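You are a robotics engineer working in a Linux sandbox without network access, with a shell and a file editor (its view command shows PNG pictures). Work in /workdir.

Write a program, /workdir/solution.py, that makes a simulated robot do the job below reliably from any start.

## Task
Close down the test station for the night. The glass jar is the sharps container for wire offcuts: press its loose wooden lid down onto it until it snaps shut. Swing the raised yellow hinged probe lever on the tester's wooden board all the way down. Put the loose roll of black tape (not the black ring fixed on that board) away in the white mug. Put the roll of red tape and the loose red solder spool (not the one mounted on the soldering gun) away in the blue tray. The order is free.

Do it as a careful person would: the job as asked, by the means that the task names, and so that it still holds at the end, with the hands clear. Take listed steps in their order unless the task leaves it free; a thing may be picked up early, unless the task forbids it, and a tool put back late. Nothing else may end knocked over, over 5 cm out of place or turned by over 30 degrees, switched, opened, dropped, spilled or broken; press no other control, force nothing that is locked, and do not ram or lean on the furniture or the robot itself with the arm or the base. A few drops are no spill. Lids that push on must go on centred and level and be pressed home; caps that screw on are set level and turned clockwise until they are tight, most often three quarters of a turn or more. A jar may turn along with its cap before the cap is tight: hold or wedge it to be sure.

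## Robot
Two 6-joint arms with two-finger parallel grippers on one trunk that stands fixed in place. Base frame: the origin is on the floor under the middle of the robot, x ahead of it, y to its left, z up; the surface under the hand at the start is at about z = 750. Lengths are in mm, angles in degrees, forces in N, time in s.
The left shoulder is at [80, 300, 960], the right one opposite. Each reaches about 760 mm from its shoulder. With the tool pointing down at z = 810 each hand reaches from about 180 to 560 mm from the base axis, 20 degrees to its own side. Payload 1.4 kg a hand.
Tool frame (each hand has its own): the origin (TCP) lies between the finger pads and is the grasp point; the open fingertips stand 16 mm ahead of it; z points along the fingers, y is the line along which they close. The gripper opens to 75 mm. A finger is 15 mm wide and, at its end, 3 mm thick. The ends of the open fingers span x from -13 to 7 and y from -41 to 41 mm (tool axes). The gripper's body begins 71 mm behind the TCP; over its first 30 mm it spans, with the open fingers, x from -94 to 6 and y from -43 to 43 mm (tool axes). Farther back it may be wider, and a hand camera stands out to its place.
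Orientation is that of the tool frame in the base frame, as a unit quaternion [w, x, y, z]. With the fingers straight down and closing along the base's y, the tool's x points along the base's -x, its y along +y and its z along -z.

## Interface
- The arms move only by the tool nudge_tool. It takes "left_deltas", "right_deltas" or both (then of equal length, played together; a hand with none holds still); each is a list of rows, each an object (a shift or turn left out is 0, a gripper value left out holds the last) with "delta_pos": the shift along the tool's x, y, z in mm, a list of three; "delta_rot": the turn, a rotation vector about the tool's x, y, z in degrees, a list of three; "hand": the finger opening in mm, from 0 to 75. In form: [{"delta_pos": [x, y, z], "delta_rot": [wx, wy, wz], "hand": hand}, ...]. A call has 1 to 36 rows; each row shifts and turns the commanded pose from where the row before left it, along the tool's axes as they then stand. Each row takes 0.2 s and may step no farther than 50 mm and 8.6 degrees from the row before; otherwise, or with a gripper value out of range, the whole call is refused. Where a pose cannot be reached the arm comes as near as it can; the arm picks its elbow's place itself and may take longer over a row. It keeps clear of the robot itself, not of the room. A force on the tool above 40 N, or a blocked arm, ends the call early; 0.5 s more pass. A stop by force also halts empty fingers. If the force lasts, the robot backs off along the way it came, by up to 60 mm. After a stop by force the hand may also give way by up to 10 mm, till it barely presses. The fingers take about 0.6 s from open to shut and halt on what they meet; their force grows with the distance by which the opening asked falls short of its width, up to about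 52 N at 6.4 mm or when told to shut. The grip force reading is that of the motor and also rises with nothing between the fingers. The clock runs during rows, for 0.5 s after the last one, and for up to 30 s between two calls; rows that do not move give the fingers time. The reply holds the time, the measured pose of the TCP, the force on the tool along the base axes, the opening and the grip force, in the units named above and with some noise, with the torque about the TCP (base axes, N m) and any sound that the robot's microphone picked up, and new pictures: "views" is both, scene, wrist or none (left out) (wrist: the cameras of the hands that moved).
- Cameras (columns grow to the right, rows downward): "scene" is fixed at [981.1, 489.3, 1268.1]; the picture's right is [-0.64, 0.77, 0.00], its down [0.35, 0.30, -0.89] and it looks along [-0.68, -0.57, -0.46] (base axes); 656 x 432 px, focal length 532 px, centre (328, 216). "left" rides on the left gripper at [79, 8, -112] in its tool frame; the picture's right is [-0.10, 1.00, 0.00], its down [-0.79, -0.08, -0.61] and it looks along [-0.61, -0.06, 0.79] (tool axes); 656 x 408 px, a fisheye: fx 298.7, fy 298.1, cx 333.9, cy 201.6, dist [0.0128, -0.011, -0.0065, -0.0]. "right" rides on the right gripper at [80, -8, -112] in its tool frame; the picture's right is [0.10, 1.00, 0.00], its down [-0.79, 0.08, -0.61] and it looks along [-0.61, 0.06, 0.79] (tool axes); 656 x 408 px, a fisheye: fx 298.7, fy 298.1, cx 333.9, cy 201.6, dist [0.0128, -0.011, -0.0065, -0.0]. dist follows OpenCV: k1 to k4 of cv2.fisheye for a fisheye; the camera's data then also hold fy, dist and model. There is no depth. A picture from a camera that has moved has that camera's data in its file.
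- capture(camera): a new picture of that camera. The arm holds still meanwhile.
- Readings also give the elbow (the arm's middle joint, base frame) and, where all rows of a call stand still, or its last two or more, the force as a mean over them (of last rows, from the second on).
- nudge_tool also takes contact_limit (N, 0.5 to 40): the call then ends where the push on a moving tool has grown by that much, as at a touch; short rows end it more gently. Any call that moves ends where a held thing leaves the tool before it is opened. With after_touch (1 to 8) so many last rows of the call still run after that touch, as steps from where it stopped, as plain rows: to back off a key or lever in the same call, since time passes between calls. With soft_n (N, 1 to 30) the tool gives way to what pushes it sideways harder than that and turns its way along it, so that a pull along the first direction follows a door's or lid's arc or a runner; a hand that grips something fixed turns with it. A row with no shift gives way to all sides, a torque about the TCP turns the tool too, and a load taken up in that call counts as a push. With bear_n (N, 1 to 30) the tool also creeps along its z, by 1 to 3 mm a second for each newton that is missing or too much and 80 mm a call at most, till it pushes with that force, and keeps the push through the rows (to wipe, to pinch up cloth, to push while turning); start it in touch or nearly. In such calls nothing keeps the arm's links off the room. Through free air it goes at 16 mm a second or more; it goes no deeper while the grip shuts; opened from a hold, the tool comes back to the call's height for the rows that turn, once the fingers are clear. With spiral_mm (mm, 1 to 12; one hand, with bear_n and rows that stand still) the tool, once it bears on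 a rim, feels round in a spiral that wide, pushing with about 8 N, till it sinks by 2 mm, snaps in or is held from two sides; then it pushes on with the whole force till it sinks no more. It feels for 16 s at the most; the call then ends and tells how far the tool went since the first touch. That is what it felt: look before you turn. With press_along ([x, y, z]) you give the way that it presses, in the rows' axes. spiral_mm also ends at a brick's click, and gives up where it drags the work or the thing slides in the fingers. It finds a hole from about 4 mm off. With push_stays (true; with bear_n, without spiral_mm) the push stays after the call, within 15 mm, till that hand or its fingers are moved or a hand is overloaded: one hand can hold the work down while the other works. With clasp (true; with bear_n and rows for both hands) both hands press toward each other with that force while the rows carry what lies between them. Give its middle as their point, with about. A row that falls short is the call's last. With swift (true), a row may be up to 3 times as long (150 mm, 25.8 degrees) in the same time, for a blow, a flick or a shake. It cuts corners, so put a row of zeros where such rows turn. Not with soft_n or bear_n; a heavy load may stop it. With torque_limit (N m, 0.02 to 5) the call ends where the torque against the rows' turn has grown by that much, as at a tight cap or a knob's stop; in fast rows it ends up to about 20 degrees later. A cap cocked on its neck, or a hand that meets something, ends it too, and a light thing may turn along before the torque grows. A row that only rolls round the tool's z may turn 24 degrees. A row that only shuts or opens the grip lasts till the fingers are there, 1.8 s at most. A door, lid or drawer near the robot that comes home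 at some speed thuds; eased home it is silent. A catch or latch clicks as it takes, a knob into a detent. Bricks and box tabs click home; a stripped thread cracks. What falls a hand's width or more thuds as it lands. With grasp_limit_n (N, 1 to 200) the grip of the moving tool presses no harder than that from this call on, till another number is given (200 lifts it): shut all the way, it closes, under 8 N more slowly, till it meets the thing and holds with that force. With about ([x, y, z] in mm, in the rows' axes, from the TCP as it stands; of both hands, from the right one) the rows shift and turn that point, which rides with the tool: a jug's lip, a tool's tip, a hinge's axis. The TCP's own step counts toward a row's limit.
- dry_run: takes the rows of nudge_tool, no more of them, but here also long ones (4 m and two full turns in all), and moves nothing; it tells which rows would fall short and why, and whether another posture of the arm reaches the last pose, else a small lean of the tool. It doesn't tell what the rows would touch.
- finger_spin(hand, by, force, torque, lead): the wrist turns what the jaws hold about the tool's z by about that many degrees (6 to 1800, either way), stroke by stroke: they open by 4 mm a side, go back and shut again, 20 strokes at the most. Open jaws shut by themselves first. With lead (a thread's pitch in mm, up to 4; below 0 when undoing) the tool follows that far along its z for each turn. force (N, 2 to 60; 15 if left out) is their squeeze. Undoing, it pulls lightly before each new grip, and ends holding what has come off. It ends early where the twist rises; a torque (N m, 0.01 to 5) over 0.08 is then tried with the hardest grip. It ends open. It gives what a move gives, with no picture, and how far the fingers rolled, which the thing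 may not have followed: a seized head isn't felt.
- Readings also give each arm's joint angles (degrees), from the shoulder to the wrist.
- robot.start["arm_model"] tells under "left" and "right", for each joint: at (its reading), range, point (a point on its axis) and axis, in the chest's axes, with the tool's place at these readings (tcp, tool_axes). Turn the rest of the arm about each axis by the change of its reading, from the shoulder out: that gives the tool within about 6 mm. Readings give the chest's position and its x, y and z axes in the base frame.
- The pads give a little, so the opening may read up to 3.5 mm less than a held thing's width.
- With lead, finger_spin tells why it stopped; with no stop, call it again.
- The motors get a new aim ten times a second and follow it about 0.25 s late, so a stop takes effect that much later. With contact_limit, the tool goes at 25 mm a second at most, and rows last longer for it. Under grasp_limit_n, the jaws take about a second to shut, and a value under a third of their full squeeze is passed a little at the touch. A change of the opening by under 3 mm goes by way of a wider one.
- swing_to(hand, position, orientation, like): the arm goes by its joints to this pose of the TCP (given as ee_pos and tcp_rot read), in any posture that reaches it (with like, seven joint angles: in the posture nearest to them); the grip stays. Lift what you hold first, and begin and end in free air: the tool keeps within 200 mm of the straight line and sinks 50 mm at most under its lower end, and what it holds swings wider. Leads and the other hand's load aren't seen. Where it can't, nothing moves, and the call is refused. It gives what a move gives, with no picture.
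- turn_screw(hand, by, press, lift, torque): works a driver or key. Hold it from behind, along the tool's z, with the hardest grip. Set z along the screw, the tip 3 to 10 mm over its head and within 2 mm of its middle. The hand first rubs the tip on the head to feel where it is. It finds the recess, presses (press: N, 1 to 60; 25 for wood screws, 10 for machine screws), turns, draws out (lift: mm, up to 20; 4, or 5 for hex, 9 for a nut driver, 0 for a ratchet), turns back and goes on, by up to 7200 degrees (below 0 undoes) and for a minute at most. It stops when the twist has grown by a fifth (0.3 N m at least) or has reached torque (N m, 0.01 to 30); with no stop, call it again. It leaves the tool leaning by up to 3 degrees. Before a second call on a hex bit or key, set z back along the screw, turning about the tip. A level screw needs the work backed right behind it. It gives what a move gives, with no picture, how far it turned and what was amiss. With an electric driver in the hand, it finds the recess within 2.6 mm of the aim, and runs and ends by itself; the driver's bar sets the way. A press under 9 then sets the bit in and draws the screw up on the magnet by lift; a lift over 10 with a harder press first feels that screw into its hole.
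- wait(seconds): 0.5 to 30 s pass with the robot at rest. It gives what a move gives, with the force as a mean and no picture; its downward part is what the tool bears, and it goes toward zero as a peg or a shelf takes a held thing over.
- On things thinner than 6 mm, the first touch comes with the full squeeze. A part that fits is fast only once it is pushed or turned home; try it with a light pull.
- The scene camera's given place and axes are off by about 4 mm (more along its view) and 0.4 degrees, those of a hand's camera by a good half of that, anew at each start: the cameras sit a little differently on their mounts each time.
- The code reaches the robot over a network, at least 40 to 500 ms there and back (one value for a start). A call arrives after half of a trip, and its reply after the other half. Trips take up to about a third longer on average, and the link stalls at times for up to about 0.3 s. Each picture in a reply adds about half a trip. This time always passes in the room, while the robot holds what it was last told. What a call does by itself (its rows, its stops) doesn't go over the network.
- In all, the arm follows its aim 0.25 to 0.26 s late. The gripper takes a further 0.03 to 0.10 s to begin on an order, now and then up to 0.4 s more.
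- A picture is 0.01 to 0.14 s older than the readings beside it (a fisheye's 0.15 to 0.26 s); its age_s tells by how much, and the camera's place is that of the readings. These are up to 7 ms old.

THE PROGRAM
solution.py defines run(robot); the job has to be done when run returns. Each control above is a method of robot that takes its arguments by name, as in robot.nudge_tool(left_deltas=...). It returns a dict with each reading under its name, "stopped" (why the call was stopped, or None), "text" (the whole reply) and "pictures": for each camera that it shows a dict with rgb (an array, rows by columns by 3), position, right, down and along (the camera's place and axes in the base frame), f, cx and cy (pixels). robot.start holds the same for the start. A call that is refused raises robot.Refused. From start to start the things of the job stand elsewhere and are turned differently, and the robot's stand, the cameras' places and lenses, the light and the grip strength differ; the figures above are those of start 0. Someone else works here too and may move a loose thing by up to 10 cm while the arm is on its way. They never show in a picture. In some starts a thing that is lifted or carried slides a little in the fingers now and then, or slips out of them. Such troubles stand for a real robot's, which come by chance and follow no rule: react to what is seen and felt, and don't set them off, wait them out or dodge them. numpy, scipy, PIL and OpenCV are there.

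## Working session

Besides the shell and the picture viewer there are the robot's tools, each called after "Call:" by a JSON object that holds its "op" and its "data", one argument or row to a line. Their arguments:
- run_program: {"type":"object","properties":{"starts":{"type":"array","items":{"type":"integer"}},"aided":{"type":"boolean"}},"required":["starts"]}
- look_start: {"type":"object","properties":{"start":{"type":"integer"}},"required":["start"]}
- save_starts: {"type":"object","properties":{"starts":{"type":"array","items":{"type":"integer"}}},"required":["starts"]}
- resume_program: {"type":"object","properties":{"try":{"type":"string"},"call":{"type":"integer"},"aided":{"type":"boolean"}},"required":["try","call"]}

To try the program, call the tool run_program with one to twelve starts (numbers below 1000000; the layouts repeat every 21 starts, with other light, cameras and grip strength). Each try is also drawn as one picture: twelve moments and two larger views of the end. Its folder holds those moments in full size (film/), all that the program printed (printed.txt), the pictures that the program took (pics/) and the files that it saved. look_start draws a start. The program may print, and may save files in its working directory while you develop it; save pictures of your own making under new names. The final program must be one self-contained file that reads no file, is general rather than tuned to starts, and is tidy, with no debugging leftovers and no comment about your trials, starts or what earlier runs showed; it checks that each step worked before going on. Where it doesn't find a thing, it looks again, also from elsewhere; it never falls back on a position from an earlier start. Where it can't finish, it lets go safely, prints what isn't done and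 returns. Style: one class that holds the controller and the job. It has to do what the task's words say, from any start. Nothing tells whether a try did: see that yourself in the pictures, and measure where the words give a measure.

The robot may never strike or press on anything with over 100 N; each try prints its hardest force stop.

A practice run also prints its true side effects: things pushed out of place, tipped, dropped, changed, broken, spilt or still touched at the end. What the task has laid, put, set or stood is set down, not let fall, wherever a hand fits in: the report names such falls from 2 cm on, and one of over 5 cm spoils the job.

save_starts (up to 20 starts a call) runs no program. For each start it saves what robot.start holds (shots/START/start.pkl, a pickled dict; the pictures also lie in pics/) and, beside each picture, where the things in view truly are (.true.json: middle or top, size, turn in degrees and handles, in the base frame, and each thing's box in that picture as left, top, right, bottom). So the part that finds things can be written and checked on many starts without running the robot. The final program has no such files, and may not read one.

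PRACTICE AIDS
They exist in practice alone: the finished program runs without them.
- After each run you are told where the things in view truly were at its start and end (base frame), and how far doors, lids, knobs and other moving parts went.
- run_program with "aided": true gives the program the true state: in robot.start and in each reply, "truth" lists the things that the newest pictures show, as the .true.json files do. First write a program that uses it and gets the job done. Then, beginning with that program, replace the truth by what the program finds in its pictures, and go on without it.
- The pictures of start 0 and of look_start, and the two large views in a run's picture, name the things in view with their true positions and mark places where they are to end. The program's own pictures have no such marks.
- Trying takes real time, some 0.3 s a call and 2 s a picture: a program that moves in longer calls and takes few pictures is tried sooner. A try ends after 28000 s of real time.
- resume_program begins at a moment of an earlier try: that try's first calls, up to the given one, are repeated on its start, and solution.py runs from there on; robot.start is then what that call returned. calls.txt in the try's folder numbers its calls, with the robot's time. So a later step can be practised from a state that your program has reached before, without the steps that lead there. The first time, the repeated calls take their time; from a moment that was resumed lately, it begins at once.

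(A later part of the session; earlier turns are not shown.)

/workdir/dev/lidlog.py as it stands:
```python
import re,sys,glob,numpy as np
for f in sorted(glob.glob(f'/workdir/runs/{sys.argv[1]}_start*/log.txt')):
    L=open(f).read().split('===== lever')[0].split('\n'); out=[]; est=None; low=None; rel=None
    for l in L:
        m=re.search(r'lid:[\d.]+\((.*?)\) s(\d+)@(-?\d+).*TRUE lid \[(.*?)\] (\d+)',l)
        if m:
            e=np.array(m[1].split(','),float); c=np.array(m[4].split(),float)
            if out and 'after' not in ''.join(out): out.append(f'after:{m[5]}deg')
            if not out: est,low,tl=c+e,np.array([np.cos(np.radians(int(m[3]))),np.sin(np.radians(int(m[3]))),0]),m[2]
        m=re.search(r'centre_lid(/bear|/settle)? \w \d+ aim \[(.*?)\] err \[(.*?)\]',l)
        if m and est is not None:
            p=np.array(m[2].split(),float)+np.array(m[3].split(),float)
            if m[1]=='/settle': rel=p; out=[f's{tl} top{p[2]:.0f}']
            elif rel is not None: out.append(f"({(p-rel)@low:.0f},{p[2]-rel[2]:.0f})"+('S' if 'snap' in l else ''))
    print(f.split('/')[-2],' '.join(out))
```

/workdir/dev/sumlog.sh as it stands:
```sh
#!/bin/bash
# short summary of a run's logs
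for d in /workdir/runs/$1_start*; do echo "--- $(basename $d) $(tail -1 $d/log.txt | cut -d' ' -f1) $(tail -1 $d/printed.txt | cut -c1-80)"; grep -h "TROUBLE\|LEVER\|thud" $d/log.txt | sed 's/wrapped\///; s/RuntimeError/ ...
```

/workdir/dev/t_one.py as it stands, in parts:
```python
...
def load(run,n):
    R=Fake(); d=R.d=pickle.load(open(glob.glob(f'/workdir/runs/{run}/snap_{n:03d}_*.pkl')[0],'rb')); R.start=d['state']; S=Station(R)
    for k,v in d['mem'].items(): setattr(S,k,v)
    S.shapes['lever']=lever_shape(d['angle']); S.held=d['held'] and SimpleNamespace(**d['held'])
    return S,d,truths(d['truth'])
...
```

Call:
{"op": "run_program", "data": {
  "starts": [63,64,65,66,67,68,69,70,71,72],
  "aided": true
}}

```text
start 63: the program ran to its end; ended at 304 s after 160 calls; force stops 0; side effects: none; picture: runs/022_start63/film.png
truly, at the start (base frame, mm): glass storage jar middle [530.0, -64.0, 792.0], turned -135.0 degrees; probe lever middle [570.0, -281.0, 823.0], turned to 95.0 degrees (shut 0.0, open 95.0); insulating tape middle [590.0, 133.0, 759.0], turned 76.0 degrees; mug middle [658.0, 6.0, 797.0], turned 146.0 degrees; solder spool middle [506.0, 86.0, 764.0], turned -76.0 degrees; blue tray middle [385.0, -145.0, 765.0], turned -132.0 degrees; insulating tape middle [405.0, 11.0, 759.0], turned 130.0 degrees; kitchen scale middle [262.0, -283.0, 759.0], turned -135.0 degrees; led tester cord middle [550.0, -379.0, 776.0]; fume fan cord middle [612.0, -350.0, 761.0]; led tester plug middle [552.0, -495.0, 787.0], turned -135.0 degrees; lid middle [527.0, -67.0, 844.0], turned -135.0 degrees; test button middle [660.0, -242.0, 817.0], slid to -0.0 (shut 0.0, open 4.0); fume fan plug middle [481.0, -566.0, 787.0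], turned -135.0 degrees; short wire middle [526.0, -59.0, 756.0], turned -135.0 degrees; soldering gun plug middle [490.0, 90.0, 665.0], turned -135.0 degrees
truly, at the end (base frame, mm): glass storage jar middle [531.0, -63.0, 792.0], turned -135.0 degrees; probe lever middle [532.0, -244.0, 780.0], turned to -0.0 degrees (shut 0.0, open 95.0); mug middle [658.0, 6.0, 797.0], turned 146.0 degrees; solder spool middle [345.0, -113.0, 768.0], turned -106.0 degrees; blue tray middle [383.0, -149.0, 765.0], turned -132.0 degrees; insulating tape middle [415.0, -174.0, 763.0], turned 48.0 degrees; kitchen scale middle [262.0, -283.0, 759.0], turned -135.0 degrees; kitchen scale tare button middle [162.0, -261.0, 769.0], slid to -0.0 (shut 0.0, open 2.0); led tester cord middle [550.0, -379.0, 776.0]; fume fan plug middle [481.0, -566.0, 787.0], turned -135.0 degrees; led tester plug middle [552.0, -495.0, 787.0], turned -135.0 degrees; lid middle [531.0, -63.0, 838.0], turned -135.0 degrees; fume fan cord middle [612.0, -350.0, 761.0]; test button middle [660.0, -242.0, 817.0], slid to -0.0 (shut 0.0, open 4.0); voltage dial middle [696.0, -212.0, 820.0], turned to 0.0 degrees (shut -40.0, open 40.0); soldering gun plug middle [490.0, 90.0, 665.0], turned -135.0 degrees
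truly, parts that move: probe lever turns from 0 (shut) to 95 (open) degrees: 95 at the start, -0 to 95 on the way, -0 at the end; test button slides from 0 (shut) to 4 (open) mm: -0 at the start, -0 to -0 on the way, -0 at the end; voltage dial turns from -40 (shut) to 40 (open) degrees: 0 at the start, 0 to 0 on the way, 0 at the end; kitchen scale tare button slides from 0 (shut) to 2 (open) mm: -0 at the start, -0 to -0 on the way, -0 at the end; tester power switch slides from 0 (shut) to 12 (open) mm: 0 at the start, 0 to 0 on the way, 0 at the end; top bench drawer unit drawer slides from 0 (shut) to 315 (open) mm: 0 at the start, 0 to 0 on the way, 0 at the end; pliers handle turns from 0 (shut) to 32 (open) degrees: 17 at the start, 17 to 17 on the way, 17 at the end; gun power switch slides from 0 (shut) to 8 (open) mm: 8 at the start, 8 to 8 on the way, 8 at the end
The test station is closed down.

start 64: the program ran to its end; ended at 242 s after 156 calls; force stops 0; side effects: none; picture: runs/022_start64/film.png
truly, at the start (base frame, mm): glass storage jar middle [495.0, -28.0, 792.0], turned -135.0 degrees; probe lever middle [534.0, -246.0, 823.0], turned to 95.0 degrees (shut 0.0, open 95.0); insulating tape middle [571.0, 159.0, 759.0], turned -49.0 degrees; mug middle [615.0, 37.0, 797.0], turned 151.0 degrees; solder spool middle [453.0, 99.0, 764.0], turned -76.0 degrees; blue tray middle [333.0, -101.0, 765.0], turned -139.0 degrees; insulating tape middle [372.0, 49.0, 759.0], turned -125.0 degrees; led tester cord middle [514.0, -343.0, 776.0]; kitchen scale middle [226.0, -247.0, 759.0], turned -135.0 degrees; fume fan cord middle [576.0, -314.0, 761.0]; led tester plug middle [516.0, -460.0, 787.0], turned -135.0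 degrees; fume fan plug middle [445.0, -530.0, 787.0], turned -135.0 degrees; test button middle [625.0, -206.0, 817.0], slid to -0.0 (shut 0.0, open 4.0); soldering gun plug middle [455.0, 125.0, 665.0], turned -135.0 degrees; lid middle [492.0, -32.0, 844.0], turned -135.0 degrees; gun power switch middle [664.0, 307.0, 786.0], slid to 8.0 (shut 0.0, open 8.0)
truly, at the end (base frame, mm): glass storage jar middle [495.0, -28.0, 792.0], turned -135.0 degrees; probe lever middle [497.0, -209.0, 780.0], turned to -0.0 degrees (shut 0.0, open 95.0); mug middle [615.0, 37.0, 797.0], turned 151.0 degrees; solder spool middle [301.0, -68.0, 768.0], turned -137.0 degrees; blue tray middle [333.0, -101.0, 765.0], turned -139.0 degrees; insulating tape middle [359.0, -132.0, 763.0], turned -127.0 degrees; kitchen scale middle [226.0, -247.0, 759.0], turned -135.0 degrees; led tester cord middle [514.0, -343.0, 776.0]; fume fan plug middle [445.0, -530.0, 787.0], turned -135.0 degrees; led tester plug middle [516.0, -460.0, 787.0], turned -135.0 degrees; fume fan cord middle [576.0, -314.0, 761.0]; lid middle [495.0, -28.0, 838.0], turned -135.0 degrees; test button middle [625.0, -206.0, 817.0], slid to -0.0 (shut 0.0, open 4.0); soldering gun plug middle [455.0, 125.0, 665.0], turned -135.0 degrees; gun power switch middle [664.0, 307.0, 786.0], slid to 8.0 (shut 0.0, open 8.0); voltage dial middle [660.0, -177.0, 820.0], turned to 0.0 degrees (shut -40.0, open 40.0)
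truly, parts that move: probe lever turns from 0 (shut) to 95 (open) degrees: 95 at the start, -0 to 95 on the way, -0 at the end; test button slides from 0 (shut) to 4 (open) mm: -0 at the start, -0 to -0 on the way, -0 at the end; gun power switch slides from 0 (shut) to 8 (open) mm: 8 at the start, 8 to 8 on the way, 8 at the end; voltage dial turns from -40 (shut) to 40 (open) degrees: 0 at the start, 0 to 0 on the way, 0 at the end; tester power switch slides from 0 (shut) to 12 (open) mm: 0 at the start, 0 to 0 on the way, 0 at the end; kitchen scale tare button slides from 0 (shut) to 2 (open) mm: -0 at the start, -0 to -0 on the way, -0 at the end; pliers handle turns from 0 (shut) to 32 (open) degrees: 17 at the start, 17 to 17 on the way, 17 at the end
The test station is closed down.

start 65: the program ran to its end; ended at 331 s after 210 calls; force stops 0; side effects: none; picture: runs/022_start65/film.png
truly, at the start (base frame, mm): glass storage jar middle [495.0, -28.0, 792.0], turned -135.0 degrees; probe lever middle [534.0, -246.0, 823.0], turned to 95.0 degrees (shut 0.0, open 95.0); insulating tape middle [586.0, 193.0, 759.0], turned 158.0 degrees; mug middle [634.0, 38.0, 797.0], turned -88.0 degrees; solder spool middle [445.0, 103.0, 764.0], turned 10.0 degrees; blue tray middle [361.0, -119.0, 765.0], turned -133.0 degrees; insulating tape middle [385.0, 19.0, 759.0], turned -43.0 degrees; led tester cord middle [514.0, -343.0, 776.0]; led tester plug middle [516.0, -460.0, 787.0], turned -135.0 degrees; fume fan cord middle [576.0, -314.0, 761.0]; kitchen scale middle [226.0, -247.0, 759.0], turned -135.0 degrees; fume fan plug middle [445.0, -530.0, 787.0], turned -135.0 degrees; test button middle [625.0, -206.0, 817.0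], slid to -0.0 (shut 0.0, open 4.0); soldering gun plug middle [455.0, 125.0, 665.0], turned -135.0 degrees; gun power switch middle [664.0, 307.0, 786.0], slid to 8.0 (shut 0.0, open 8.0); lid middle [492.0, -32.0, 844.0], turned -135.0 degrees
truly, at the end (base frame, mm): glass storage jar middle [495.0, -28.0, 792.0], turned -135.0 degrees; probe lever middle [497.0, -209.0, 780.0], turned to -0.0 degrees (shut 0.0, open 95.0); mug middle [634.0, 38.0, 797.0], turned -88.0 degrees; solder spool middle [289.0, -63.0, 768.0], turned -51.0 degrees; blue tray middle [321.0, -98.0, 765.0], turned -135.0 degrees; insulating tape middle [356.0, -128.0, 763.0], turned -74.0 degrees; kitchen scale middle [226.0, -247.0, 759.0], turned -135.0 degrees; led tester cord middle [514.0, -343.0, 776.0]; fume fan plug middle [445.0, -530.0, 787.0], turned -135.0 degrees; led tester plug middle [516.0, -460.0, 787.0], turned -135.0 degrees; fume fan cord middle [576.0, -314.0, 761.0]; test button middle [625.0, -206.0, 817.0], slid to -0.0 (shut 0.0, open 4.0); lid middle [495.0, -28.0, 838.0], turned -135.0 degrees; soldering gun plug middle [455.0, 125.0, 665.0], turned -135.0 degrees; gun power switch middle [664.0, 307.0, 786.0], slid to 8.0 (shut 0.0, open 8.0); voltage dial middle [660.0, -177.0, 820.0], turned to 0.0 degrees (shut -40.0, open 40.0)
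truly, parts that move: probe lever turns from 0 (shut) to 95 (open) degrees: 95 at the start, -0 to 95 on the way, -0 at the end; test button slides from 0 (shut) to 4 (open) mm: -0 at the start, -0 to -0 on the way, -0 at the end; gun power switch slides from 0 (shut) to 8 (open) mm: 8 at the start, 8 to 8 on the way, 8 at the end; voltage dial turns from -40 (shut) to 40 (open) degrees: 0 at the start, 0 to 0 on the way, 0 at the end; tester power switch slides from 0 (shut) to 12 (open) mm: 0 at the start, 0 to 0 on the way, 0 at the end; kitchen scale tare button slides from 0 (shut) to 2 (open) mm: -0 at the start, -0 to -0 on the way, -0 at the end; pliers handle turns from 0 (shut) to 32 (open) degrees: 17 at the start, 17 to 17 on the way, 17 at the end; solder feed trigger slides from 0 (shut) to 9 (open) mm: -0 at the start, -0 to -0 on the way, -0 at the end
lid: the lid is still askew
lid: the lid is not where it was
red tape: something lies under the red tape
The test station is closed down.

start 66: the program ran to its end; ended at 275 s after 155 calls; force stops 0; side effects: none; picture: runs/022_start66/film.png
truly, at the start (base frame, mm): glass storage jar middle [420.0, -20.0, 792.0], turned -90.0 degrees; probe lever middle [601.0, -146.0, 823.0], turned to 95.0 degrees (shut 0.0, open 95.0); insulating tape middle [337.0, 179.0, 759.0], turned -176.0 degrees; mug middle [470.0, 93.0, 797.0], turned 11.0 degrees; solder spool middle [293.0, 89.0, 764.0], turned 135.0 degrees; blue tray middle [375.0, -180.0, 765.0], turned -87.0 degrees; insulating tape middle [326.0, -52.0, 759.0], turned -87.0 degrees; pliers handle middle [418.0, 299.0, 755.0], turned to 17.0 degrees (shut 0.0, open 32.0); long-nose pliers middle [395.0, 327.0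, 755.0], turned -117.0 degrees; kitchen scale middle [385.0, -365.0, 759.0], turned -90.0 degrees; gun power switch middle [302.0, 337.0, 786.0], slid to 8.0 (shut 0.0, open 8.0); soldering gun middle [306.0, 384.0, 766.0], turned -88.0 degrees; lamp cap middle [447.0, 396.0, 756.0], turned -31.0 degrees; steel wool middle [525.0, 265.0, 768.0], turned -90.0 degrees; steel dish middle [525.0, 265.0, 759.0], turned -90.0 degrees; kitchen scale tare button middle [299.0, -420.0, 769.0], slid to -0.0 (shut 0.0, open 2.0)
truly, at the end (base frame, mm): glass storage jar middle [420.0, -20.0, 792.0], turned -90.0 degrees; probe lever middle [549.0, -146.0, 780.0], turned to -0.0 degrees (shut 0.0, open 95.0); mug middle [470.0, 93.0, 797.0], turned 11.0 degrees; solder spool middle [324.0, -183.0, 768.0], turned 103.0 degrees; blue tray middle [375.0, -180.0, 765.0], turned -87.0 degrees; insulating tape middle [418.0, -177.0, 763.0], turned -144.0 degrees; gun power switch middle [302.0, 337.0, 786.0], slid to 8.0 (shut 0.0, open 8.0); soldering gun middle [306.0, 384.0, 766.0], turned -88.0 degrees; kitchen scale tare button middle [299.0, -420.0, 769.0], slid to -0.0 (shut 0.0, open 2.0); long-nose pliers middle [395.0, 327.0, 755.0], turned -117.0 degrees; solder feed trigger middle [285.0, 430.0, 763.0], slid to -0.0 (shut 0.0, open 9.0); kitchen scale middle [385.0, -365.0, 759.0], turned -90.0 degrees; pliers handle middle [418.0, 299.0, 755.0], turned to 17.0 degrees (shut 0.0, open 32.0); lamp cap middle [447.0, 396.0, 756.0], turned -31.0 degrees; lamp cap middle [443.0, 450.0, 756.0], turned 92.0 degrees; lamp cap middle [471.0, 475.0, 766.0], turned 6.0 degrees
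truly, parts that move: probe lever turns from 0 (shut) to 95 (open) degrees: 95 at the start, -0 to 95 on the way, -0 at the end; pliers handle turns from 0 (shut) to 32 (open) degrees: 17 at the start, 17 to 17 on the way, 17 at the end; gun power switch slides from 0 (shut) to 8 (open) mm: 8 at the start, 8 to 8 on the way, 8 at the end; kitchen scale tare button slides from 0 (shut) to 2 (open) mm: -0 at the start, -0 to -0 on the way, -0 at the end; solder feed trigger slides from 0 (shut) to 9 (open) mm: -0 at the start, -0 to -0 on the way, -0 at the end; test button slides from 0 (shut) to 4 (open) mm: -0 at the start, -0 to -0 on the way, -0 at the end; voltage dial turns from -40 (shut) to 40 (open) degrees: 0 at the start, 0 to 0 on the way, 0 at the end; tester power switch slides from 0 (shut) to 12 (open) mm: 0 at the start, 0 to 0 on the way, 0 at the end
The test station is closed down.

start 67: the program ran to its end; ended at 239 s after 158 calls; force stops 0; side effects: none; picture: runs/022_start67/film.png
truly, at the start (base frame, mm): glass storage jar middle [530.0, -64.0, 792.0], turned -135.0 degrees; probe lever middle [570.0, -281.0, 823.0], turned to 95.0 degrees (shut 0.0, open 95.0); insulating tape middle [625.0, 160.0, 759.0], turned -130.0 degrees; mug middle [604.0, 32.0, 797.0], turned -134.0 degrees; solder spool middle [525.0, 92.0, 764.0], turned 40.0 degrees; blue tray middle [356.0, -120.0, 765.0], turned -140.0 degrees; insulating tape middle [415.0, 13.0, 759.0], turned 129.0 degrees; kitchen scale middle [262.0, -283.0, 759.0], turned -135.0 degrees; kitchen scale tare button middle [162.0, -261.0, 769.0], slid to -0.0 (shut 0.0, open 2.0); lid middle [527.0, -67.0, 844.0], turned -135.0 degrees; led tester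 cord middle [550.0, -379.0, 776.0]
truly, at the end (base frame, mm): glass storage jar middle [530.0, -64.0, 792.0], turned -135.0 degrees; probe lever middle [532.0, -244.0, 780.0], turned to -0.0 degrees (shut 0.0, open 95.0); mug middle [677.0, 20.0, 797.0], turned -129.0 degrees; solder spool middle [382.0, -153.0, 768.0], turned 9.0 degrees; blue tray middle [354.0, -121.0, 765.0], turned -140.0 degrees; insulating tape middle [327.0, -87.0, 763.0], turned 111.0 degrees; kitchen scale middle [262.0, -283.0, 759.0], turned -135.0 degrees; kitchen scale tare button middle [162.0, -261.0, 769.0], slid to -0.0 (shut 0.0, open 2.0); led tester cord middle [550.0, -379.0, 776.0]; fume fan plug middle [481.0, -566.0, 787.0], turned -135.0 degrees; led tester plug middle [552.0, -495.0, 787.0], turned -135.0 degrees; fume fan cord middle [612.0, -350.0, 761.0]; lid middle [531.0, -63.0, 838.0], turned -133.0 degrees; test button middle [660.0, -242.0, 817.0], slid to -0.0 (shut 0.0, open 4.0); soldering gun plug middle [490.0, 90.0, 665.0], turned -135.0 degrees; voltage dial middle [696.0, -212.0, 820.0], turned to 0.0 degrees (shut -40.0, open 40.0)
truly, parts that move: probe lever turns from 0 (shut) to 95 (open) degrees: 95 at the start, -0 to 95 on the way, -0 at the end; kitchen scale tare button slides from 0 (shut) to 2 (open) mm: -0 at the start, -0 to -0 on the way, -0 at the end; test button slides from 0 (shut) to 4 (open) mm: -0 at the start, -0 to -0 on the way, -0 at the end; voltage dial turns from -40 (shut) to 40 (open) degrees: 0 at the start, 0 to 0 on the way, 0 at the end; tester power switch slides from 0 (shut) to 12 (open) mm: 0 at the start, 0 to 0 on the way, 0 at the end; top bench drawer unit drawer slides from 0 (shut) to 315 (open) mm: 0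 at the start, 0 to 0 on the way, 0 at the end; pliers handle turns from 0 (shut) to 32 (open) degrees: 17 at the start, 17 to 17 on the way, 17 at the end; gun power switch slides from 0 (shut) to 8 (open) mm: 8 at the start, 8 to 8 on the way, 8 at the end
The test station is closed down.

start 68: the program ran to its end; ended at 289 s after 182 calls; force stops 0; side effects: none; picture: runs/022_start68/film.png
truly, at the start (base frame, mm): glass storage jar middle [495.0, -28.0, 792.0], turned -135.0 degrees; probe lever middle [534.0, -246.0, 823.0], turned to 95.0 degrees (shut 0.0, open 95.0); insulating tape middle [538.0, 165.0, 759.0], turned -131.0 degrees; mug middle [584.0, 47.0, 797.0], turned -64.0 degrees; solder spool middle [468.0, 110.0, 764.0], turned 158.0 degrees; blue tray middle [316.0, -62.0, 765.0], turned 46.0 degrees; insulating tape middle [386.0, 48.0, 759.0], turned 34.0 degrees; led tester cord middle [514.0, -343.0, 776.0]; led tester plug middle [516.0, -460.0, 787.0], turned -135.0 degrees; fume fan cord middle [576.0, -314.0, 761.0]; kitchen scale middle [226.0, -247.0, 759.0], turned -135.0 degrees; fume fan plug middle [445.0, -530.0, 787.0], turned -135.0 degrees; test button middle [625.0, -206.0, 817.0], slid to -0.0 (shut 0.0, open 4.0); gun power switch middle [664.0, 307.0, 786.0], slid to 8.0 (shut 0.0, open 8.0); soldering gun plug middle [455.0, 125.0, 665.0], turned -135.0 degrees; lid middle [492.0, -32.0, 844.0], turned -135.0 degrees
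truly, at the end (base frame, mm): glass storage jar middle [495.0, -28.0, 792.0], turned -135.0 degrees; probe lever middle [497.0, -209.0, 780.0], turned to -0.0 degrees (shut 0.0, open 95.0); mug middle [584.0, 47.0, 797.0], turned -64.0 degrees; solder spool middle [283.0, -27.0, 768.0], turned 51.0 degrees; blue tray middle [317.0, -61.0, 765.0], turned 46.0 degrees; insulating tape middle [349.0, -90.0, 763.0], turned 18.0 degrees; kitchen scale middle [226.0, -247.0, 759.0], turned -135.0 degrees; led tester cord middle [514.0, -343.0, 776.0]; led tester plug middle [516.0, -460.0, 787.0], turned -135.0 degrees; fume fan plug middle [445.0, -530.0, 787.0], turned -135.0 degrees; fume fan cord middle [576.0, -314.0, 761.0]; test button middle [625.0, -206.0, 817.0], slid to -0.0 (shut 0.0, open 4.0); lid middle [496.0, -28.0, 838.0], turned -135.0 degrees; soldering gun plug middle [455.0, 125.0, 665.0], turned -135.0 degrees; gun power switch middle [664.0, 307.0, 786.0], slid to 8.0 (shut 0.0, open 8.0); voltage dial middle [660.0, -177.0, 820.0], turned to 0.0 degrees (shut -40.0, open 40.0)
truly, parts that move: probe lever turns from 0 (shut) to 95 (open) degrees: 95 at the start, -0 to 95 on the way, -0 at the end; test button slides from 0 (shut) to 4 (open) mm: -0 at the start, -0 to -0 on the way, -0 at the end; gun power switch slides from 0 (shut) to 8 (open) mm: 8 at the start, 8 to 8 on the way, 8 at the end; voltage dial turns from -40 (shut) to 40 (open) degrees: 0 at the start, 0 to 0 on the way, 0 at the end; tester power switch slides from 0 (shut) to 12 (open) mm: 0 at the start, 0 to 0 on the way, 0 at the end; kitchen scale tare button slides from 0 (shut) to 2 (open) mm: -0 at the start, -0 to -0 on the way, -0 at the end; pliers handle turns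 from 0 (shut) to 32 (open) degrees: 17 at the start, 17 to 17 on the way, 17 at the end
lid: the lid is still askew
The test station is closed down.

start 69: the program ran to its end; ended at 283 s after 177 calls; force stops 0; side effects: none; picture: runs/022_start69/film.png
truly, at the start (base frame, mm): glass storage jar middle [530.0, 7.0, 792.0], turned -135.0 degrees; probe lever middle [570.0, -210.0, 823.0], turned to 95.0 degrees (shut 0.0, open 95.0); insulating tape middle [588.0, 203.0, 759.0], turned -20.0 degrees; mug middle [663.0, 79.0, 797.0], turned 43.0 degrees; solder spool middle [511.0, 117.0, 764.0], turned 61.0 degrees; blue tray middle [385.0, -74.0, 765.0], turned -132.0 degrees; insulating tape middle [433.0, 54.0, 759.0], turned -42.0 degrees; led tester cord middle [550.0, -308.0, 776.0]; kitchen scale middle [262.0, -212.0, 759.0], turned -135.0 degrees; led tester plug middle [552.0, -424.0, 787.0], turned -135.0 degrees; fume fan plug middle [481.0, -495.0, 787.0], turned -135.0 degrees; fume fan cord middle [612.0, -279.0, 761.0]; soldering gun plug middle [490.0, 160.0, 665.0], turned -135.0 degrees; kitchen scale tare button middle [162.0, -190.0, 769.0], slid to -0.0 (shut 0.0, open 2.0); test button middle [660.0, -171.0, 817.0], slid to -0.0 (shut 0.0, open 4.0); lid middle [527.0, 3.0, 844.0], turned -135.0 degrees
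truly, at the end (base frame, mm): glass storage jar middle [531.0, 7.0, 792.0], turned -135.0 degrees; probe lever middle [532.0, -173.0, 780.0], turned to -0.0 degrees (shut 0.0, open 95.0); mug middle [663.0, 79.0, 797.0], turned 43.0 degrees; solder spool middle [344.0, -41.0, 768.0], turned 76.0 degrees; blue tray middle [385.0, -77.0, 765.0], turned -132.0 degrees; insulating tape middle [417.0, -108.0, 763.0], turned -42.0 degrees; kitchen scale middle [262.0, -212.0, 759.0], turned -135.0 degrees; kitchen scale tare button middle [162.0, -190.0, 769.0], slid to -0.0 (shut 0.0, open 2.0); fume fan plug middle [481.0, -495.0, 787.0], turned -135.0 degrees; led tester cord middle [550.0, -308.0, 776.0]; led tester plug middle [552.0, -424.0, 787.0], turned -135.0 degrees; fume fan cord middle [612.0, -279.0, 761.0]; soldering gun plug middle [490.0, 160.0, 665.0], turned -135.0 degrees; test button middle [660.0, -171.0, 817.0], slid to -0.0 (shut 0.0, open 4.0); lid middle [531.0, 7.0, 837.0], turned -135.0 degrees
truly, parts that move: probe lever turns from 0 (shut) to 95 (open) degrees: 95 at the start, -0 to 95 on the way, -0 at the end; kitchen scale tare button slides from 0 (shut) to 2 (open) mm: -0 at the start, -0 to -0 on the way, -0 at the end; test button slides from 0 (shut) to 4 (open) mm: -0 at the start, -0 to -0 on the way, -0 at the end; voltage dial turns from -40 (shut) to 40 (open) degrees: 0 at the start, 0 to 0 on the way, 0 at the end; tester power switch slides from 0 (shut) to 12 (open) mm: 0 at the start, 0 to 0 on the way, 0 at the end; top bench drawer unit drawer slides from 0 (shut) to 315 (open) mm: 0 at the start, 0 to 0 on the way, 0 at the end; pliers handle turns from 0 (shut) to 32 (open) degrees: 17 at the start, 17 to 17 on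 the way, 17 at the end; gun power switch slides from 0 (shut) to 8 (open) mm: 8 at the start, 8 to 8 on the way, 8 at the end
spool: the spool is not where it was
The test station is closed down.

start 70: the program ran to its end; ended at 285 s after 152 calls; force stops 0; side effects: none; picture: runs/022_start70/film.png
truly, at the start (base frame, mm): glass storage jar middle [495.0, -28.0, 792.0], turned -135.0 degrees; probe lever middle [534.0, -246.0, 823.0], turned to 95.0 degrees (shut 0.0, open 95.0); insulating tape middle [591.0, 165.0, 759.0], turned 80.0 degrees; mug middle [630.0, 50.0, 797.0], turned -135.0 degrees; solder spool middle [445.0, 127.0, 764.0], turned -160.0 degrees; blue tray middle [327.0, -99.0, 765.0], turned -133.0 degrees; insulating tape middle [381.0, 22.0, 759.0], turned 25.0 degrees; kitchen scale middle [226.0, -247.0, 759.0], turned -135.0 degrees; lid middle [492.0, -32.0, 844.0], turned -135.0 degrees; soldering gun plug middle [455.0, 125.0, 665.0], turned -135.0 degrees; led tester cord middle [514.0, -343.0, 776.0]
truly, at the end (base frame, mm): glass storage jar middle [495.0, -28.0, 792.0], turned -135.0 degrees; probe lever middle [497.0, -209.0, 780.0], turned to -0.0 degrees (shut 0.0, open 95.0); mug middle [630.0, 50.0, 797.0], turned -135.0 degrees; solder spool middle [292.0, -63.0, 768.0], turned 167.0 degrees; blue tray middle [328.0, -99.0, 765.0], turned -132.0 degrees; insulating tape middle [356.0, -127.0, 763.0], turned 81.0 degrees; kitchen scale middle [226.0, -247.0, 759.0], turned -135.0 degrees; led tester cord middle [514.0, -343.0, 776.0]; fume fan plug middle [445.0, -530.0, 787.0], turned -135.0 degrees; led tester plug middle [516.0, -460.0, 787.0], turned -135.0 degrees; fume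 fan cord middle [576.0, -314.0, 761.0]; lid middle [495.0, -28.0, 837.0], turned -135.0 degrees; test button middle [625.0, -206.0, 817.0], slid to -0.0 (shut 0.0, open 4.0); soldering gun plug middle [455.0, 125.0, 665.0], turned -135.0 degrees; voltage dial middle [660.0, -177.0, 820.0], turned to 0.0 degrees (shut -40.0, open 40.0); soldering gun middle [700.0, 338.0, 766.0], turned -133.0 degrees
truly, parts that move: probe lever turns from 0 (shut) to 95 (open) degrees: 95 at the start, -0 to 95 on the way, -0 at the end; test button slides from 0 (shut) to 4 (open) mm: -0 at the start, -0 to -0 on the way, -0 at the end; voltage dial turns from -40 (shut) to 40 (open) degrees: 0 at the start, 0 to 0 on the way, 0 at the end; tester power switch slides from 0 (shut) to 12 (open) mm: 0 at the start, 0 to 0 on the way, 0 at the end; kitchen scale tare button slides from 0 (shut) to 2 (open) mm: -0 at the start, -0 to -0 on the way, -0 at the end; pliers handle turns from 0 (shut) to 32 (open) degrees: 17 at the start, 17 to 17 on the way, 17 at the end; gun power switch slides from 0 (shut) to 8 (open) mm: 8 at the start, 8 to 8 on the way, 8 at the end
The test station is closed down.

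start 71: the program ran to its end; ended at 286 s after 184 calls; force stops 0; side effects: none; picture: runs/022_start71/film.png
truly, at the start (base frame, mm): glass storage jar middle [495.0, -28.0, 792.0], turned -135.0 degrees; probe lever middle [534.0, -246.0, 823.0], turned to 95.0 degrees (shut 0.0, open 95.0); insulating tape middle [566.0, 178.0, 759.0], turned 175.0 degrees; mug middle [626.0, 45.0, 797.0], turned -109.0 degrees; solder spool middle [492.0, 110.0, 764.0], turned -146.0 degrees; blue tray middle [333.0, -73.0, 765.0], turned -134.0 degrees; insulating tape middle [378.0, 47.0, 759.0], turned -28.0 degrees; kitchen scale middle [226.0, -247.0, 759.0], turned -135.0 degrees; kitchen scale tare button middle [127.0, -226.0, 769.0], slid to -0.0 (shut 0.0, open 2.0); lid middle [492.0, -32.0, 844.0], turned -135.0 degrees; soldering gun plug middle [455.0, 125.0, 665.0], turned -135.0 degrees; led tester cord middle [514.0, -343.0, 776.0]
truly, at the end (base frame, mm): glass storage jar middle [495.0, -28.0, 792.0], turned -135.0 degrees; probe lever middle [497.0, -209.0, 780.0], turned to -0.0 degrees (shut 0.0, open 95.0); mug middle [626.0, 45.0, 797.0], turned -109.0 degrees; solder spool middle [340.0, -94.0, 768.0], turned -177.0 degrees; blue tray middle [374.0, -127.0, 765.0], turned -134.0 degrees; insulating tape middle [403.0, -158.0, 763.0], turned -43.0 degrees; kitchen scale middle [226.0, -247.0, 759.0], turned -135.0 degrees; led tester cord middle [514.0, -343.0, 776.0]; kitchen scale tare button middle [127.0, -226.0, 769.0], slid to -0.0 (shut 0.0, open 2.0); fume fan plug middle [445.0, -530.0, 787.0], turned -135.0 degrees; led tester plug middle [516.0, -460.0, 787.0], turned -135.0 degrees; fume fan cord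 middle [576.0, -314.0, 761.0]; test button middle [625.0, -206.0, 817.0], slid to -0.0 (shut 0.0, open 4.0); lid middle [495.0, -28.0, 838.0], turned -136.0 degrees; soldering gun plug middle [455.0, 125.0, 665.0], turned -135.0 degrees; voltage dial middle [660.0, -177.0, 820.0], turned to 0.0 degrees (shut -40.0, open 40.0)
truly, parts that move: probe lever turns from 0 (shut) to 95 (open) degrees: 95 at the start, -0 to 95 on the way, -0 at the end; kitchen scale tare button slides from 0 (shut) to 2 (open) mm: -0 at the start, -0 to -0 on the way, -0 at the end; test button slides from 0 (shut) to 4 (open) mm: -0 at the start, -0 to -0 on the way, -0 at the end; voltage dial turns from -40 (shut) to 40 (open) degrees: 0 at the start, 0 to 0 on the way, 0 at the end; tester power switch slides from 0 (shut) to 12 (open) mm: 0 at the start, 0 to 0 on the way, 0 at the end; top bench drawer unit drawer slides from 0 (shut) to 315 (open) mm: 0 at the start, 0 to 0 on the way, 0 at the end; pliers handle turns from 0 (shut) to 32 (open) degrees: 17 at the start, 17 to 17 on the way, 17 at the end; gun power switch slides from 0 (shut) to 8 (open) mm: 8 at the start, 8 to 8 on the way, 8 at the end
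red tape: the tray is not where it was
The test station is closed down.

start 72: the program ran to its end; ended at 266 s after 159 calls; force stops 0; side effects: none; picture: runs/022_start72/film.png
truly, at the start (base frame, mm): glass storage jar middle [530.0, -64.0, 792.0], turned -135.0 degrees; probe lever middle [570.0, -281.0, 823.0], turned to 95.0 degrees (shut 0.0, open 95.0); insulating tape middle [581.0, 111.0, 759.0], turned -163.0 degrees; mug middle [661.0, 25.0, 797.0], turned 73.0 degrees; solder spool middle [495.0, 71.0, 764.0], turned -135.0 degrees; blue tray middle [371.0, -151.0, 765.0], turned -136.0 degrees; insulating tape middle [455.0, 10.0, 759.0], turned -44.0 degrees; kitchen scale middle [262.0, -283.0, 759.0], turned -135.0 degrees; led tester cord middle [550.0, -379.0, 776.0]; fume fan cord middle [612.0, -350.0, 761.0]; led tester plug middle [552.0, -495.0, 787.0], turned -135.0 degrees; lid middle [527.0, -67.0, 844.0], turned -135.0 degrees; test button middle [660.0, -242.0, 817.0], slid to -0.0 (shut 0.0, open 4.0); fume fan plug middle [481.0, -566.0, 787.0], turned -135.0 degrees; short wire middle [539.0, -72.0, 756.0], turned -135.0 degrees; short wire middle [535.0, -68.0, 756.0], turned -135.0 degrees
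truly, at the end (base frame, mm): glass storage jar middle [531.0, -63.0, 792.0], turned -135.0 degrees; probe lever middle [532.0, -244.0, 780.0], turned to -0.0 degrees (shut 0.0, open 95.0); mug middle [661.0, 25.0, 797.0], turned 74.0 degrees; solder spool middle [340.0, -114.0, 768.0], turned 167.0 degrees; blue tray middle [371.0, -151.0, 765.0], turned -135.0 degrees; insulating tape middle [399.0, -184.0, 763.0], turned -141.0 degrees; kitchen scale middle [262.0, -283.0, 759.0], turned -135.0 degrees; kitchen scale tare button middle [162.0, -261.0, 769.0], slid to -0.0 (shut 0.0, open 2.0); led tester cord middle [550.0, -379.0, 776.0]; fume fan plug middle [481.0, -566.0, 787.0], turned -135.0 degrees; led tester plug middle [552.0, -495.0, 787.0], turned -135.0 degrees; lid middle [531.0, -63.0, 838.0], turned -137.0 degrees; fume fan cord middle [612.0, -350.0, 761.0]; test button middle [660.0, -242.0, 817.0], slid to -0.0 (shut 0.0, open 4.0); soldering gun plug middle [490.0, 90.0, 665.0], turned -135.0 degrees
truly, parts that move: probe lever turns from 0 (shut) to 95 (open) degrees: 95 at the start, -0 to 95 on the way, -0 at the end; test button slides from 0 (shut) to 4 (open) mm: -0 at the start, -0 to -0 on the way, -0 at the end; voltage dial turns from -40 (shut) to 40 (open) degrees: 0 at the start, 0 to 0 on the way, 0 at the end; kitchen scale tare button slides from 0 (shut) to 2 (open) mm: -0 at the start, -0 to -0 on the way, -0 at the end; tester power switch slides from 0 (shut) to 12 (open) mm: 0 at the start, 0 to 0 on the way, 0 at the end; top bench drawer unit drawer slides from 0 (shut) to 315 (open) mm: 0 at the start, 0 to 0 on the way, 0 at the end; pliers handle turns from 0 (shut) to 32 (open) degrees: 17 at the start, 17 to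 17 on the way, 17 at the end; gun power switch slides from 0 (shut) to 8 (open) mm: 8 at the start, 8 to 8 on the way, 8 at the end
red tape: the red tape has been moved
The test station is closed down.
```

```bash
cd /workdir/dev; ./sumlog.sh 022 | grep -v LEVER | cut -c1-90; python3 lidlog.py 022 | cut -c1-200; f(){ sed 's/mug:[^ ]* //; s/lever:[^ ]*//; s/black:[^ ]* //' | cut -c1-175; }; echo; awk '/===== lid/{f=1} /===== lever/{f=0} f' ../runs/022_start65/log.txt | sed 's/red t:[^ ]* //; s/spool:[^ ]* //; s/tray:[^ ]* //' | grep "LOOK\|TROUB\|PLACE" | f; echo; awk '/===== red/{f=1} /===== spool/{f=0} f' ../runs/022_start65/log.txt | sed 's/lid:[^ ]* s[^ ]* //' | f | sed -n 6,24p
```

```text
--- 022_start63 [304] The test station is closed down.
[107] lower_lever/grip r 1 heard: thud
--- 022_start64 [242] The test station is closed down.
[84] lower_lever/grip r 1 heard: thud
[169] put_in_mug/grip l 1 heard: thud
--- 022_start65 [331] The test station is closed down.
[45] TROUBLE lid ('the lid is still askew')
[81] TROUBLE lid ('the lid is not where it was')
[131] lower_lever r 1 heard: thud
[162] TROUBLE red tape ('something lies under the red tape')
--- 022_start66 [274] The test station is closed down.
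[97] lower_lever r 1 heard: thud
--- 022_start67 [239] The test station is closed down.
[79] lower_lever r 1 heard: thud
--- 022_start68 [288] The test station is closed down.
[50] TROUBLE lid ('the lid is still askew')
[123] lower_lever/grip r 1 heard: thud
--- 022_start69 [282] The test station is closed down.
[96] lower_lever/grip r 1 heard: thud
[138] TROUBLE spool ('the spool is not where it was')
--- 022_start70 [284] The test station is closed down.
[94] lower_lever/grip r 1 heard: thud
--- 022_start71 [286] The test station is closed down.
[86] lower_lever r 1 heard: thud
[113] TROUBLE red tape ('the tray is not where it was')
--- 022_start72 [266] The test station is closed down.
[80] lower_lever r 1 heard: thud
[98] TROUBLE red tape ('the red tape has been moved')
022_start63 s18 top887 (-5,-9) (-11,-10) (-10,-11) (-10,-11) (-9,-11) (-8,-11) (-8,-11) (-7,-11) (-7,-12) (-4,-12) (5,-20) (-6,12)S after:0deg
022_start64 s19 top888 (-4,-12) (-8,-13) (-9,-14) (-11,-15) (-10,-15) (-9,-15) (-3,-13) (-2,-13) (-2,-13) (-1,-13) (5,-22) (0,11)S after:0deg
022_start65 s18 top879 (1,0) (-6,-3) (-5,-3) (-4,-3) (-3,-3) (-3,-3) (-2,-3) (-0,-4) (1,-4) (6,-3) (10,-13) (3,20)S after:0deg
022_start66 s19 top888 (-8,-13) (-8,-13) (-8,-13) (-7,-14) (-6,-14) (-5,-14) (-5,-14) (-4,-14) (-3,-14) (-0,-14) (2,-13) (11,-23) (4,10)S after:0deg
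022_start67 s18 top888 (-5,-9) (-6,-10) (-6,-10) (-4,-11) (-4,-11) (-3,-11) (-3,-11) (-3,-11) (-3,-11) (-2,-11) (4,-10) (9,-20) (-0,12)S after:0deg
022_start68 s17 top880 (1,-2) (-4,-4) (-3,-5) (-2,-5) (-1,-6) (-1,-6) (-1,-6) (2,-5) (5,-15) (-0,18)S after:0deg
022_start69 s18 top884 (-6,-7) (-8,-8) (-7,-9) (-6,-10) (-6,-10) (-6,-10) (-5,-10) (-5,-10) (-4,-10) (-2,-10) (5,-10) (9,-19)S (-1,10) after:0deg
022_start70 s20 top888 (-6,-11) (-13,-13) (-13,-15) (-12,-15) (-12,-15) (-11,-15) (-6,-24) (-13,9) after:0deg
022_start71 s19 top886 (-3,-9) (-7,-12) (-7,-12) (-5,-12) (-5,-12) (-4,-13) (-4,-13) (-3,-13) (-3,-12) (-2,-12) (1,-12) (9,-22) (4,11)S after:0deg
022_start72 s19 top887 (-6,-11) (-14,-20) (-16,-33) (-16,-37)S (-21,-5) after:1deg

[15] LOOK 3 scene lid:0.79(8,1,-1) s20@49  TRUE lid [492. -32. 844.] 19 jar [495. -28. 792.]
[20] LOOK 4 right lid:0.61(5,-0,-1) s18@46 TRUE lid [492. -32. 844.] 19 jar [495. -28. 792.]
[23] LOOK 5 right lid:0.54(3,-1,-1) s18@45 TRUE lid [492. -32. 844.] 19 jar [495. -28. 792.]
[42] PLACE lid [495.1 -32.7 842.9] -> [499.1 -28.3 839. ] (8, 8, 4)
[45] LOOK 6 right lid:0.46(3,-1,-2) s7@54  TRUE lid [494. -30. 842.] 8 jar [495. -28. 792.]
[45] TROUBLE lid RuntimeError('the lid is still askew')
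[50] LOOK 7 scene lid:0.77(2,-2,-2) s9@52  TRUE lid [494. -30. 842.] 8 jar [495. -28. 792.]
[55] LOOK 8 right lid:0.60(1,-2,-1) s7@54 TRUE lid [494. -30. 842.] 8 jar [495. -28. 792.]
[58] LOOK 9 right lid:0.53(0,-2,-0) s8@53 TRUE lid [494. -30. 842.] 8 jar [495. -28. 792.]
[75] PLACE lid [494.4 -32.  841.6] -> [498.  -27.2 839. ] (8, 8, 4)
[78] LOOK 10 right lid:0.46(0,-2,1) s0@17  TRUE lid [495. -28. 838.] 0 jar [495. -28. 792.]
[81] LOOK 11 right  TRUE lid [495. -28. 838.] 0 jar [495. -28. 792.]
[81] TROUBLE lid RuntimeError('the lid is not where it was')
[88] LOOK 12 scene lid:0.77(9,10,3) s1@-7  TRUE lid [495. -28. 838.] 0 jar [495. -28. 792.]
[94] LOOK 13 right lid:0.46(0,-1,1) s1@-12  TRUE lid [495. -28. 838.] 0 jar [495. -28. 792.]
[97] LOOK 14 right lid:0.37(0,-2,1) s1@-11  TRUE lid [495. -28. 838.] 0 jar [495. -28. 792.]
[107] LOOK 15 right lid:0.50(-0,-2,1) s0@-4  TRUE lid [495. -28. 838.] 0 jar [495. -28. 792.]

[147] pick/close_in/settle r 7 aim [375.   11.8 809.2] err [ 0.2 -1.1  0.1] w 74.8
[147] LOOK 20 right red t:0.50(-5,1,1) spool:0.57(-5,1,0) tray:0.39(31,-23,0)
[149] put_in_tray/pick r 6 aim [378.9  18.8 770.1] err [-1.  -3.  -1.3] w 74.8
[151] put_in_tray/pick/grip r 1 aim [378.9  18.8 770.1] err [-0.7 -2.5 -1.1] w 59.3
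[152] put_in_tray/pick r 3 aim [378.9  18.8 790.1] err [ 1.1 -0.7  1.2] w 59.3
[157] put_in_tray/carry r 21 aim [ 383.3 -149.2  815.6] err [1.  3.  0.2] w 59.3
[157] LOOK 21 right tray:0.42(29,-24,0) HELD [-2.9  0.9  9.6] lean 1
[159] put_in_tray/settle r 1 aim [ 378.4 -149.6  806.1] err [-0.1  0.3 -0.3] w 59.3
[161] put_in_tray/set_down r 7 aim [ 378.4 -149.6  770.1] err [-1.3  0.9 25.7] w 59.3
[162] put_in_tray r 5 aim [ 378.4 -149.6  817.1] err [0.4 0.6 2.2] w 59.3
[162] TROUBLE red tape RuntimeError('something lies under the red tape')
[162] ===== recovery
[163] recover/grip r 1 aim [ 378.4 -149.6  817.1] err [0.3 1.  2.2] w 59.3
[168] recover/carry r 21 aim [378.9  18.8 790.1] err [ 0.4 -0.3  2.7] w 59.0
[169] recover/set_down r 4 aim [378.9  18.8 768.1] err [-0.2 -0.2  4.4] w 59.0
[171] recover/let_go/grip r 1 aim [378.9  18.8 768.1] err [ 0.1 -0.5  4.7] w 71.0
[172] recover/grip r 1 aim [378.9  18.8 768.1] err [ 0.3 -1.   5. ] w 75.0
[174] recover r 6 aim [373.7   9.8 842. ] err [0.2 0.3 0. ] w 75.0
[174] ===== red tape
```

```bash
cd /workdir/dev; f(){ sed 's/mug:[^ ]* //; s/lever:[^ ]*//; s/black:[^ ]* //; s/lid:[^ ]* s[^ ]* //' | cut -c1-150; }; grep -B5 -A8 "TROUBLE" ../runs/022_start69/log.txt | f; echo; grep -B3 -A14 "TROUBLE" ../runs/022_start71/log.txt | f; cat snaps.py
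```

```text
[131] put_in_tray/pick/grip l 1 aim [372.5 -54.5 899.9] err [ 1.6 -0.9  3.9] w 72.6
[134] put_in_tray/pick/travel/cross l 13 aim [506.7 170.  889.3] err [ 0.7 -1.1 -0.9] w 72.6
[134] LOOK 17 left spool:0.66(3,-2,-0) tray:0.57(0,0,1)
[138] pick/close_in/settle l 7 aim [511.1 133.9 807. ] err [ 0.3 -1.7  0. ] w 72.6
[138] LOOK 18 left tray:0.57(0,0,1)
[138] TROUBLE spool RuntimeError('the spool is not where it was')
[138] ===== recovery
[140] recover/grip l 1 aim [511.1 133.9 807. ] err [ 0.4 -1.1 -0.5] w 72.6
[142] recover l 6 aim [508.4 154.1 877.7] err [-1.7  0.2 -1.3] w 72.6
[142] ===== spool
[146] locate/look_from_afar/rest/cross l 19 aim [300. 330. 980.] err [ 2.4 -0.5  1.8] w 72.6
[146] LOOK 19 scene red t:0.70(2,-5,0) 
[148] put_in_tray/locate/look_out/grip l 1 aim [300. 330. 980.] err [2.1 0.3 1.8] w 72.6
[150] locate/look_out/travel/cross l 8 aim [ 350.  190. 1040.] err [-1.1  0.  -1.8] w 72.6

[108] put_in_tray/pick l 3 aim [371.9  49.5 790.3] err [-0.2 -0.7  0.4] w 60.6
[113] put_in_tray/carry l 21 aim [295.4 -37.  815.6] err [-0.9  1.4 -0.1] w 60.6
[113] LOOK 14 left spool:0.69(-6,3,0) HELD [ 0.3 -0.3  9.7] lean 2
[113] TROUBLE red tape RuntimeError('the tray is not where it was')
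[113] ===== recovery
[114] recover/grip l 1 aim [295.4 -37.  815.6] err [-1.7  2.2 -0.7] w 60.6
[119] recover/carry l 21 aim [371.9  49.5 790.3] err [-1.4 -2.   0.8] w 60.6
[120] recover/set_down l 4 aim [371.9  49.5 768.3] err [-3.  -0.6  0.9] w 60.6
[122] recover/let_go/grip l 1 aim [371.9  49.5 768.3] err [-2.6  1.   1. ] w 72.6
[122] recover/grip l 1 aim [371.9  49.5 768.3] err [-2.6  1.   1. ] w 72.6
[124] recover l 6 aim [363.5  43.3 842.2] err [-2.1 -0.4 -0.1] w 72.6
[124] ===== red tape
[128] locate/look_from_afar/rest/cross l 15 aim [300. 330. 980.] err [-0.   0.4 -0.3] w 72.6
[128] LOOK 15 scene red t:0.65(-7,3,1) spool:0.66(-6,3,0) 
[129] put_in_tray/locate/look_out/grip l 1 aim [300. 330. 980.] err [-0.1  0.4 -0.3] w 72.6
[131] locate/look_out/travel/cross l 8 aim [ 350.  190. 1040.] err [-1.2 -0.9 -2.8] w 72.6
[131] LOOK 16 left red t:0.66(-5,2,1) spool:0.66(-6,3,0) tray:0.68(-4,4,0) 
[131] PLAN handle 252 251.0 left tilt 24 head -39 clear 21 1.7s
import pickle,glob,cv2,numpy as np,sys
run=sys.argv[1]; ims=[]
for n in sys.argv[2:]:
    f=glob.glob(f'/workdir/runs/{run}/snap_{int(n):03d}_*.pkl')[0]; im=np.ascontiguousarray(pickle.load(open(f,'rb'))['pic']['rgb'][:408,88:568]); cv2.putText(im,n,(5,20),0,.7,(255,255,255),2); ims.append(im)
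while len(ims)%3 and len(ims)>3: ims.append(ims[0]*0)
cv2.imwrite('/workdir/dev/z.png',np.vstack([np.hstack(ims[i:i+3]) for i in range(0,len(ims),3)])[:,:,::-1])
```

```bash
cd /workdir/dev; grep "LOOK 1[89]\|LOOK 2[0-2]" ../runs/022_start69/log.txt | cut -c1-200; grep "LOOK 1[89]" ../runs/022_start65/log.txt | cut -c1-200; python3 - <<'E'
import pickle,glob,cv2,numpy as np
ims=[]
for run,n in (('022_start65',11),('022_start65',20),('022_start65',21),('022_start69',18),('022_start69',19),('022_start71',14)):
    f=glob.glob(f'/workdir/runs/{run}/snap_{n:03d}_*.pkl')[0]; im=np.ascontiguousarray(pickle.load(open(f,'rb'))['pic']['rgb'][:408,88:568]); cv2.putText(im,f'{run[-2:]}:{n}',(5,20),0,.7,(255,255,255),2); ims.append(im)
cv2.imwrite('z.png',np.vstack([np.hstack(ims[i:i+3]) for i in range(0,len(ims),3)])[:,:,::-1])
E
```

```text
[138] LOOK 18 left black:0.66(5,-4,1) mug:0.49(5,-5,1) tray:0.57(0,0,1)
[146] LOOK 19 scene red t:0.70(2,-5,0) black:0.82(5,-3,1) mug:0.73(5,-3,1) lid:0.78(2,-4,0) s1@19 lever:0.65(-0,-6,-2)
[150] LOOK 20 left red t:0.71(2,-5,0) black:0.76(5,-3,1) spool:0.69(1,-4,0) mug:0.60(5,-4,1) lid:0.62(2,-4,0) s1@67 tray:0.67(1,1,1) lever:0.39(-0,-6,-2)
[156] LOOK 21 left red t:0.44(2,-6,0) black:0.67(5,-3,1) spool:0.66(4,-3,-0) mug:0.51(5,-4,1) lid:0.61(2,-4,0) s1@95 tray:0.61(1,1,1)
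[160] LOOK 22 left black:0.69(5,-3,1) spool:0.62(4,-4,-0) mug:0.37(5,-4,1) tray:0.57(1,1,1)
[144] LOOK 19 right red t:0.53(-5,2,0) black:0.71(-2,2,0) spool:0.64(-5,1,0) mug:0.37(-1,-0,1) lid:0.58(-4,-1,1) s0@-66 tray:0.59(-6,1,0)
```

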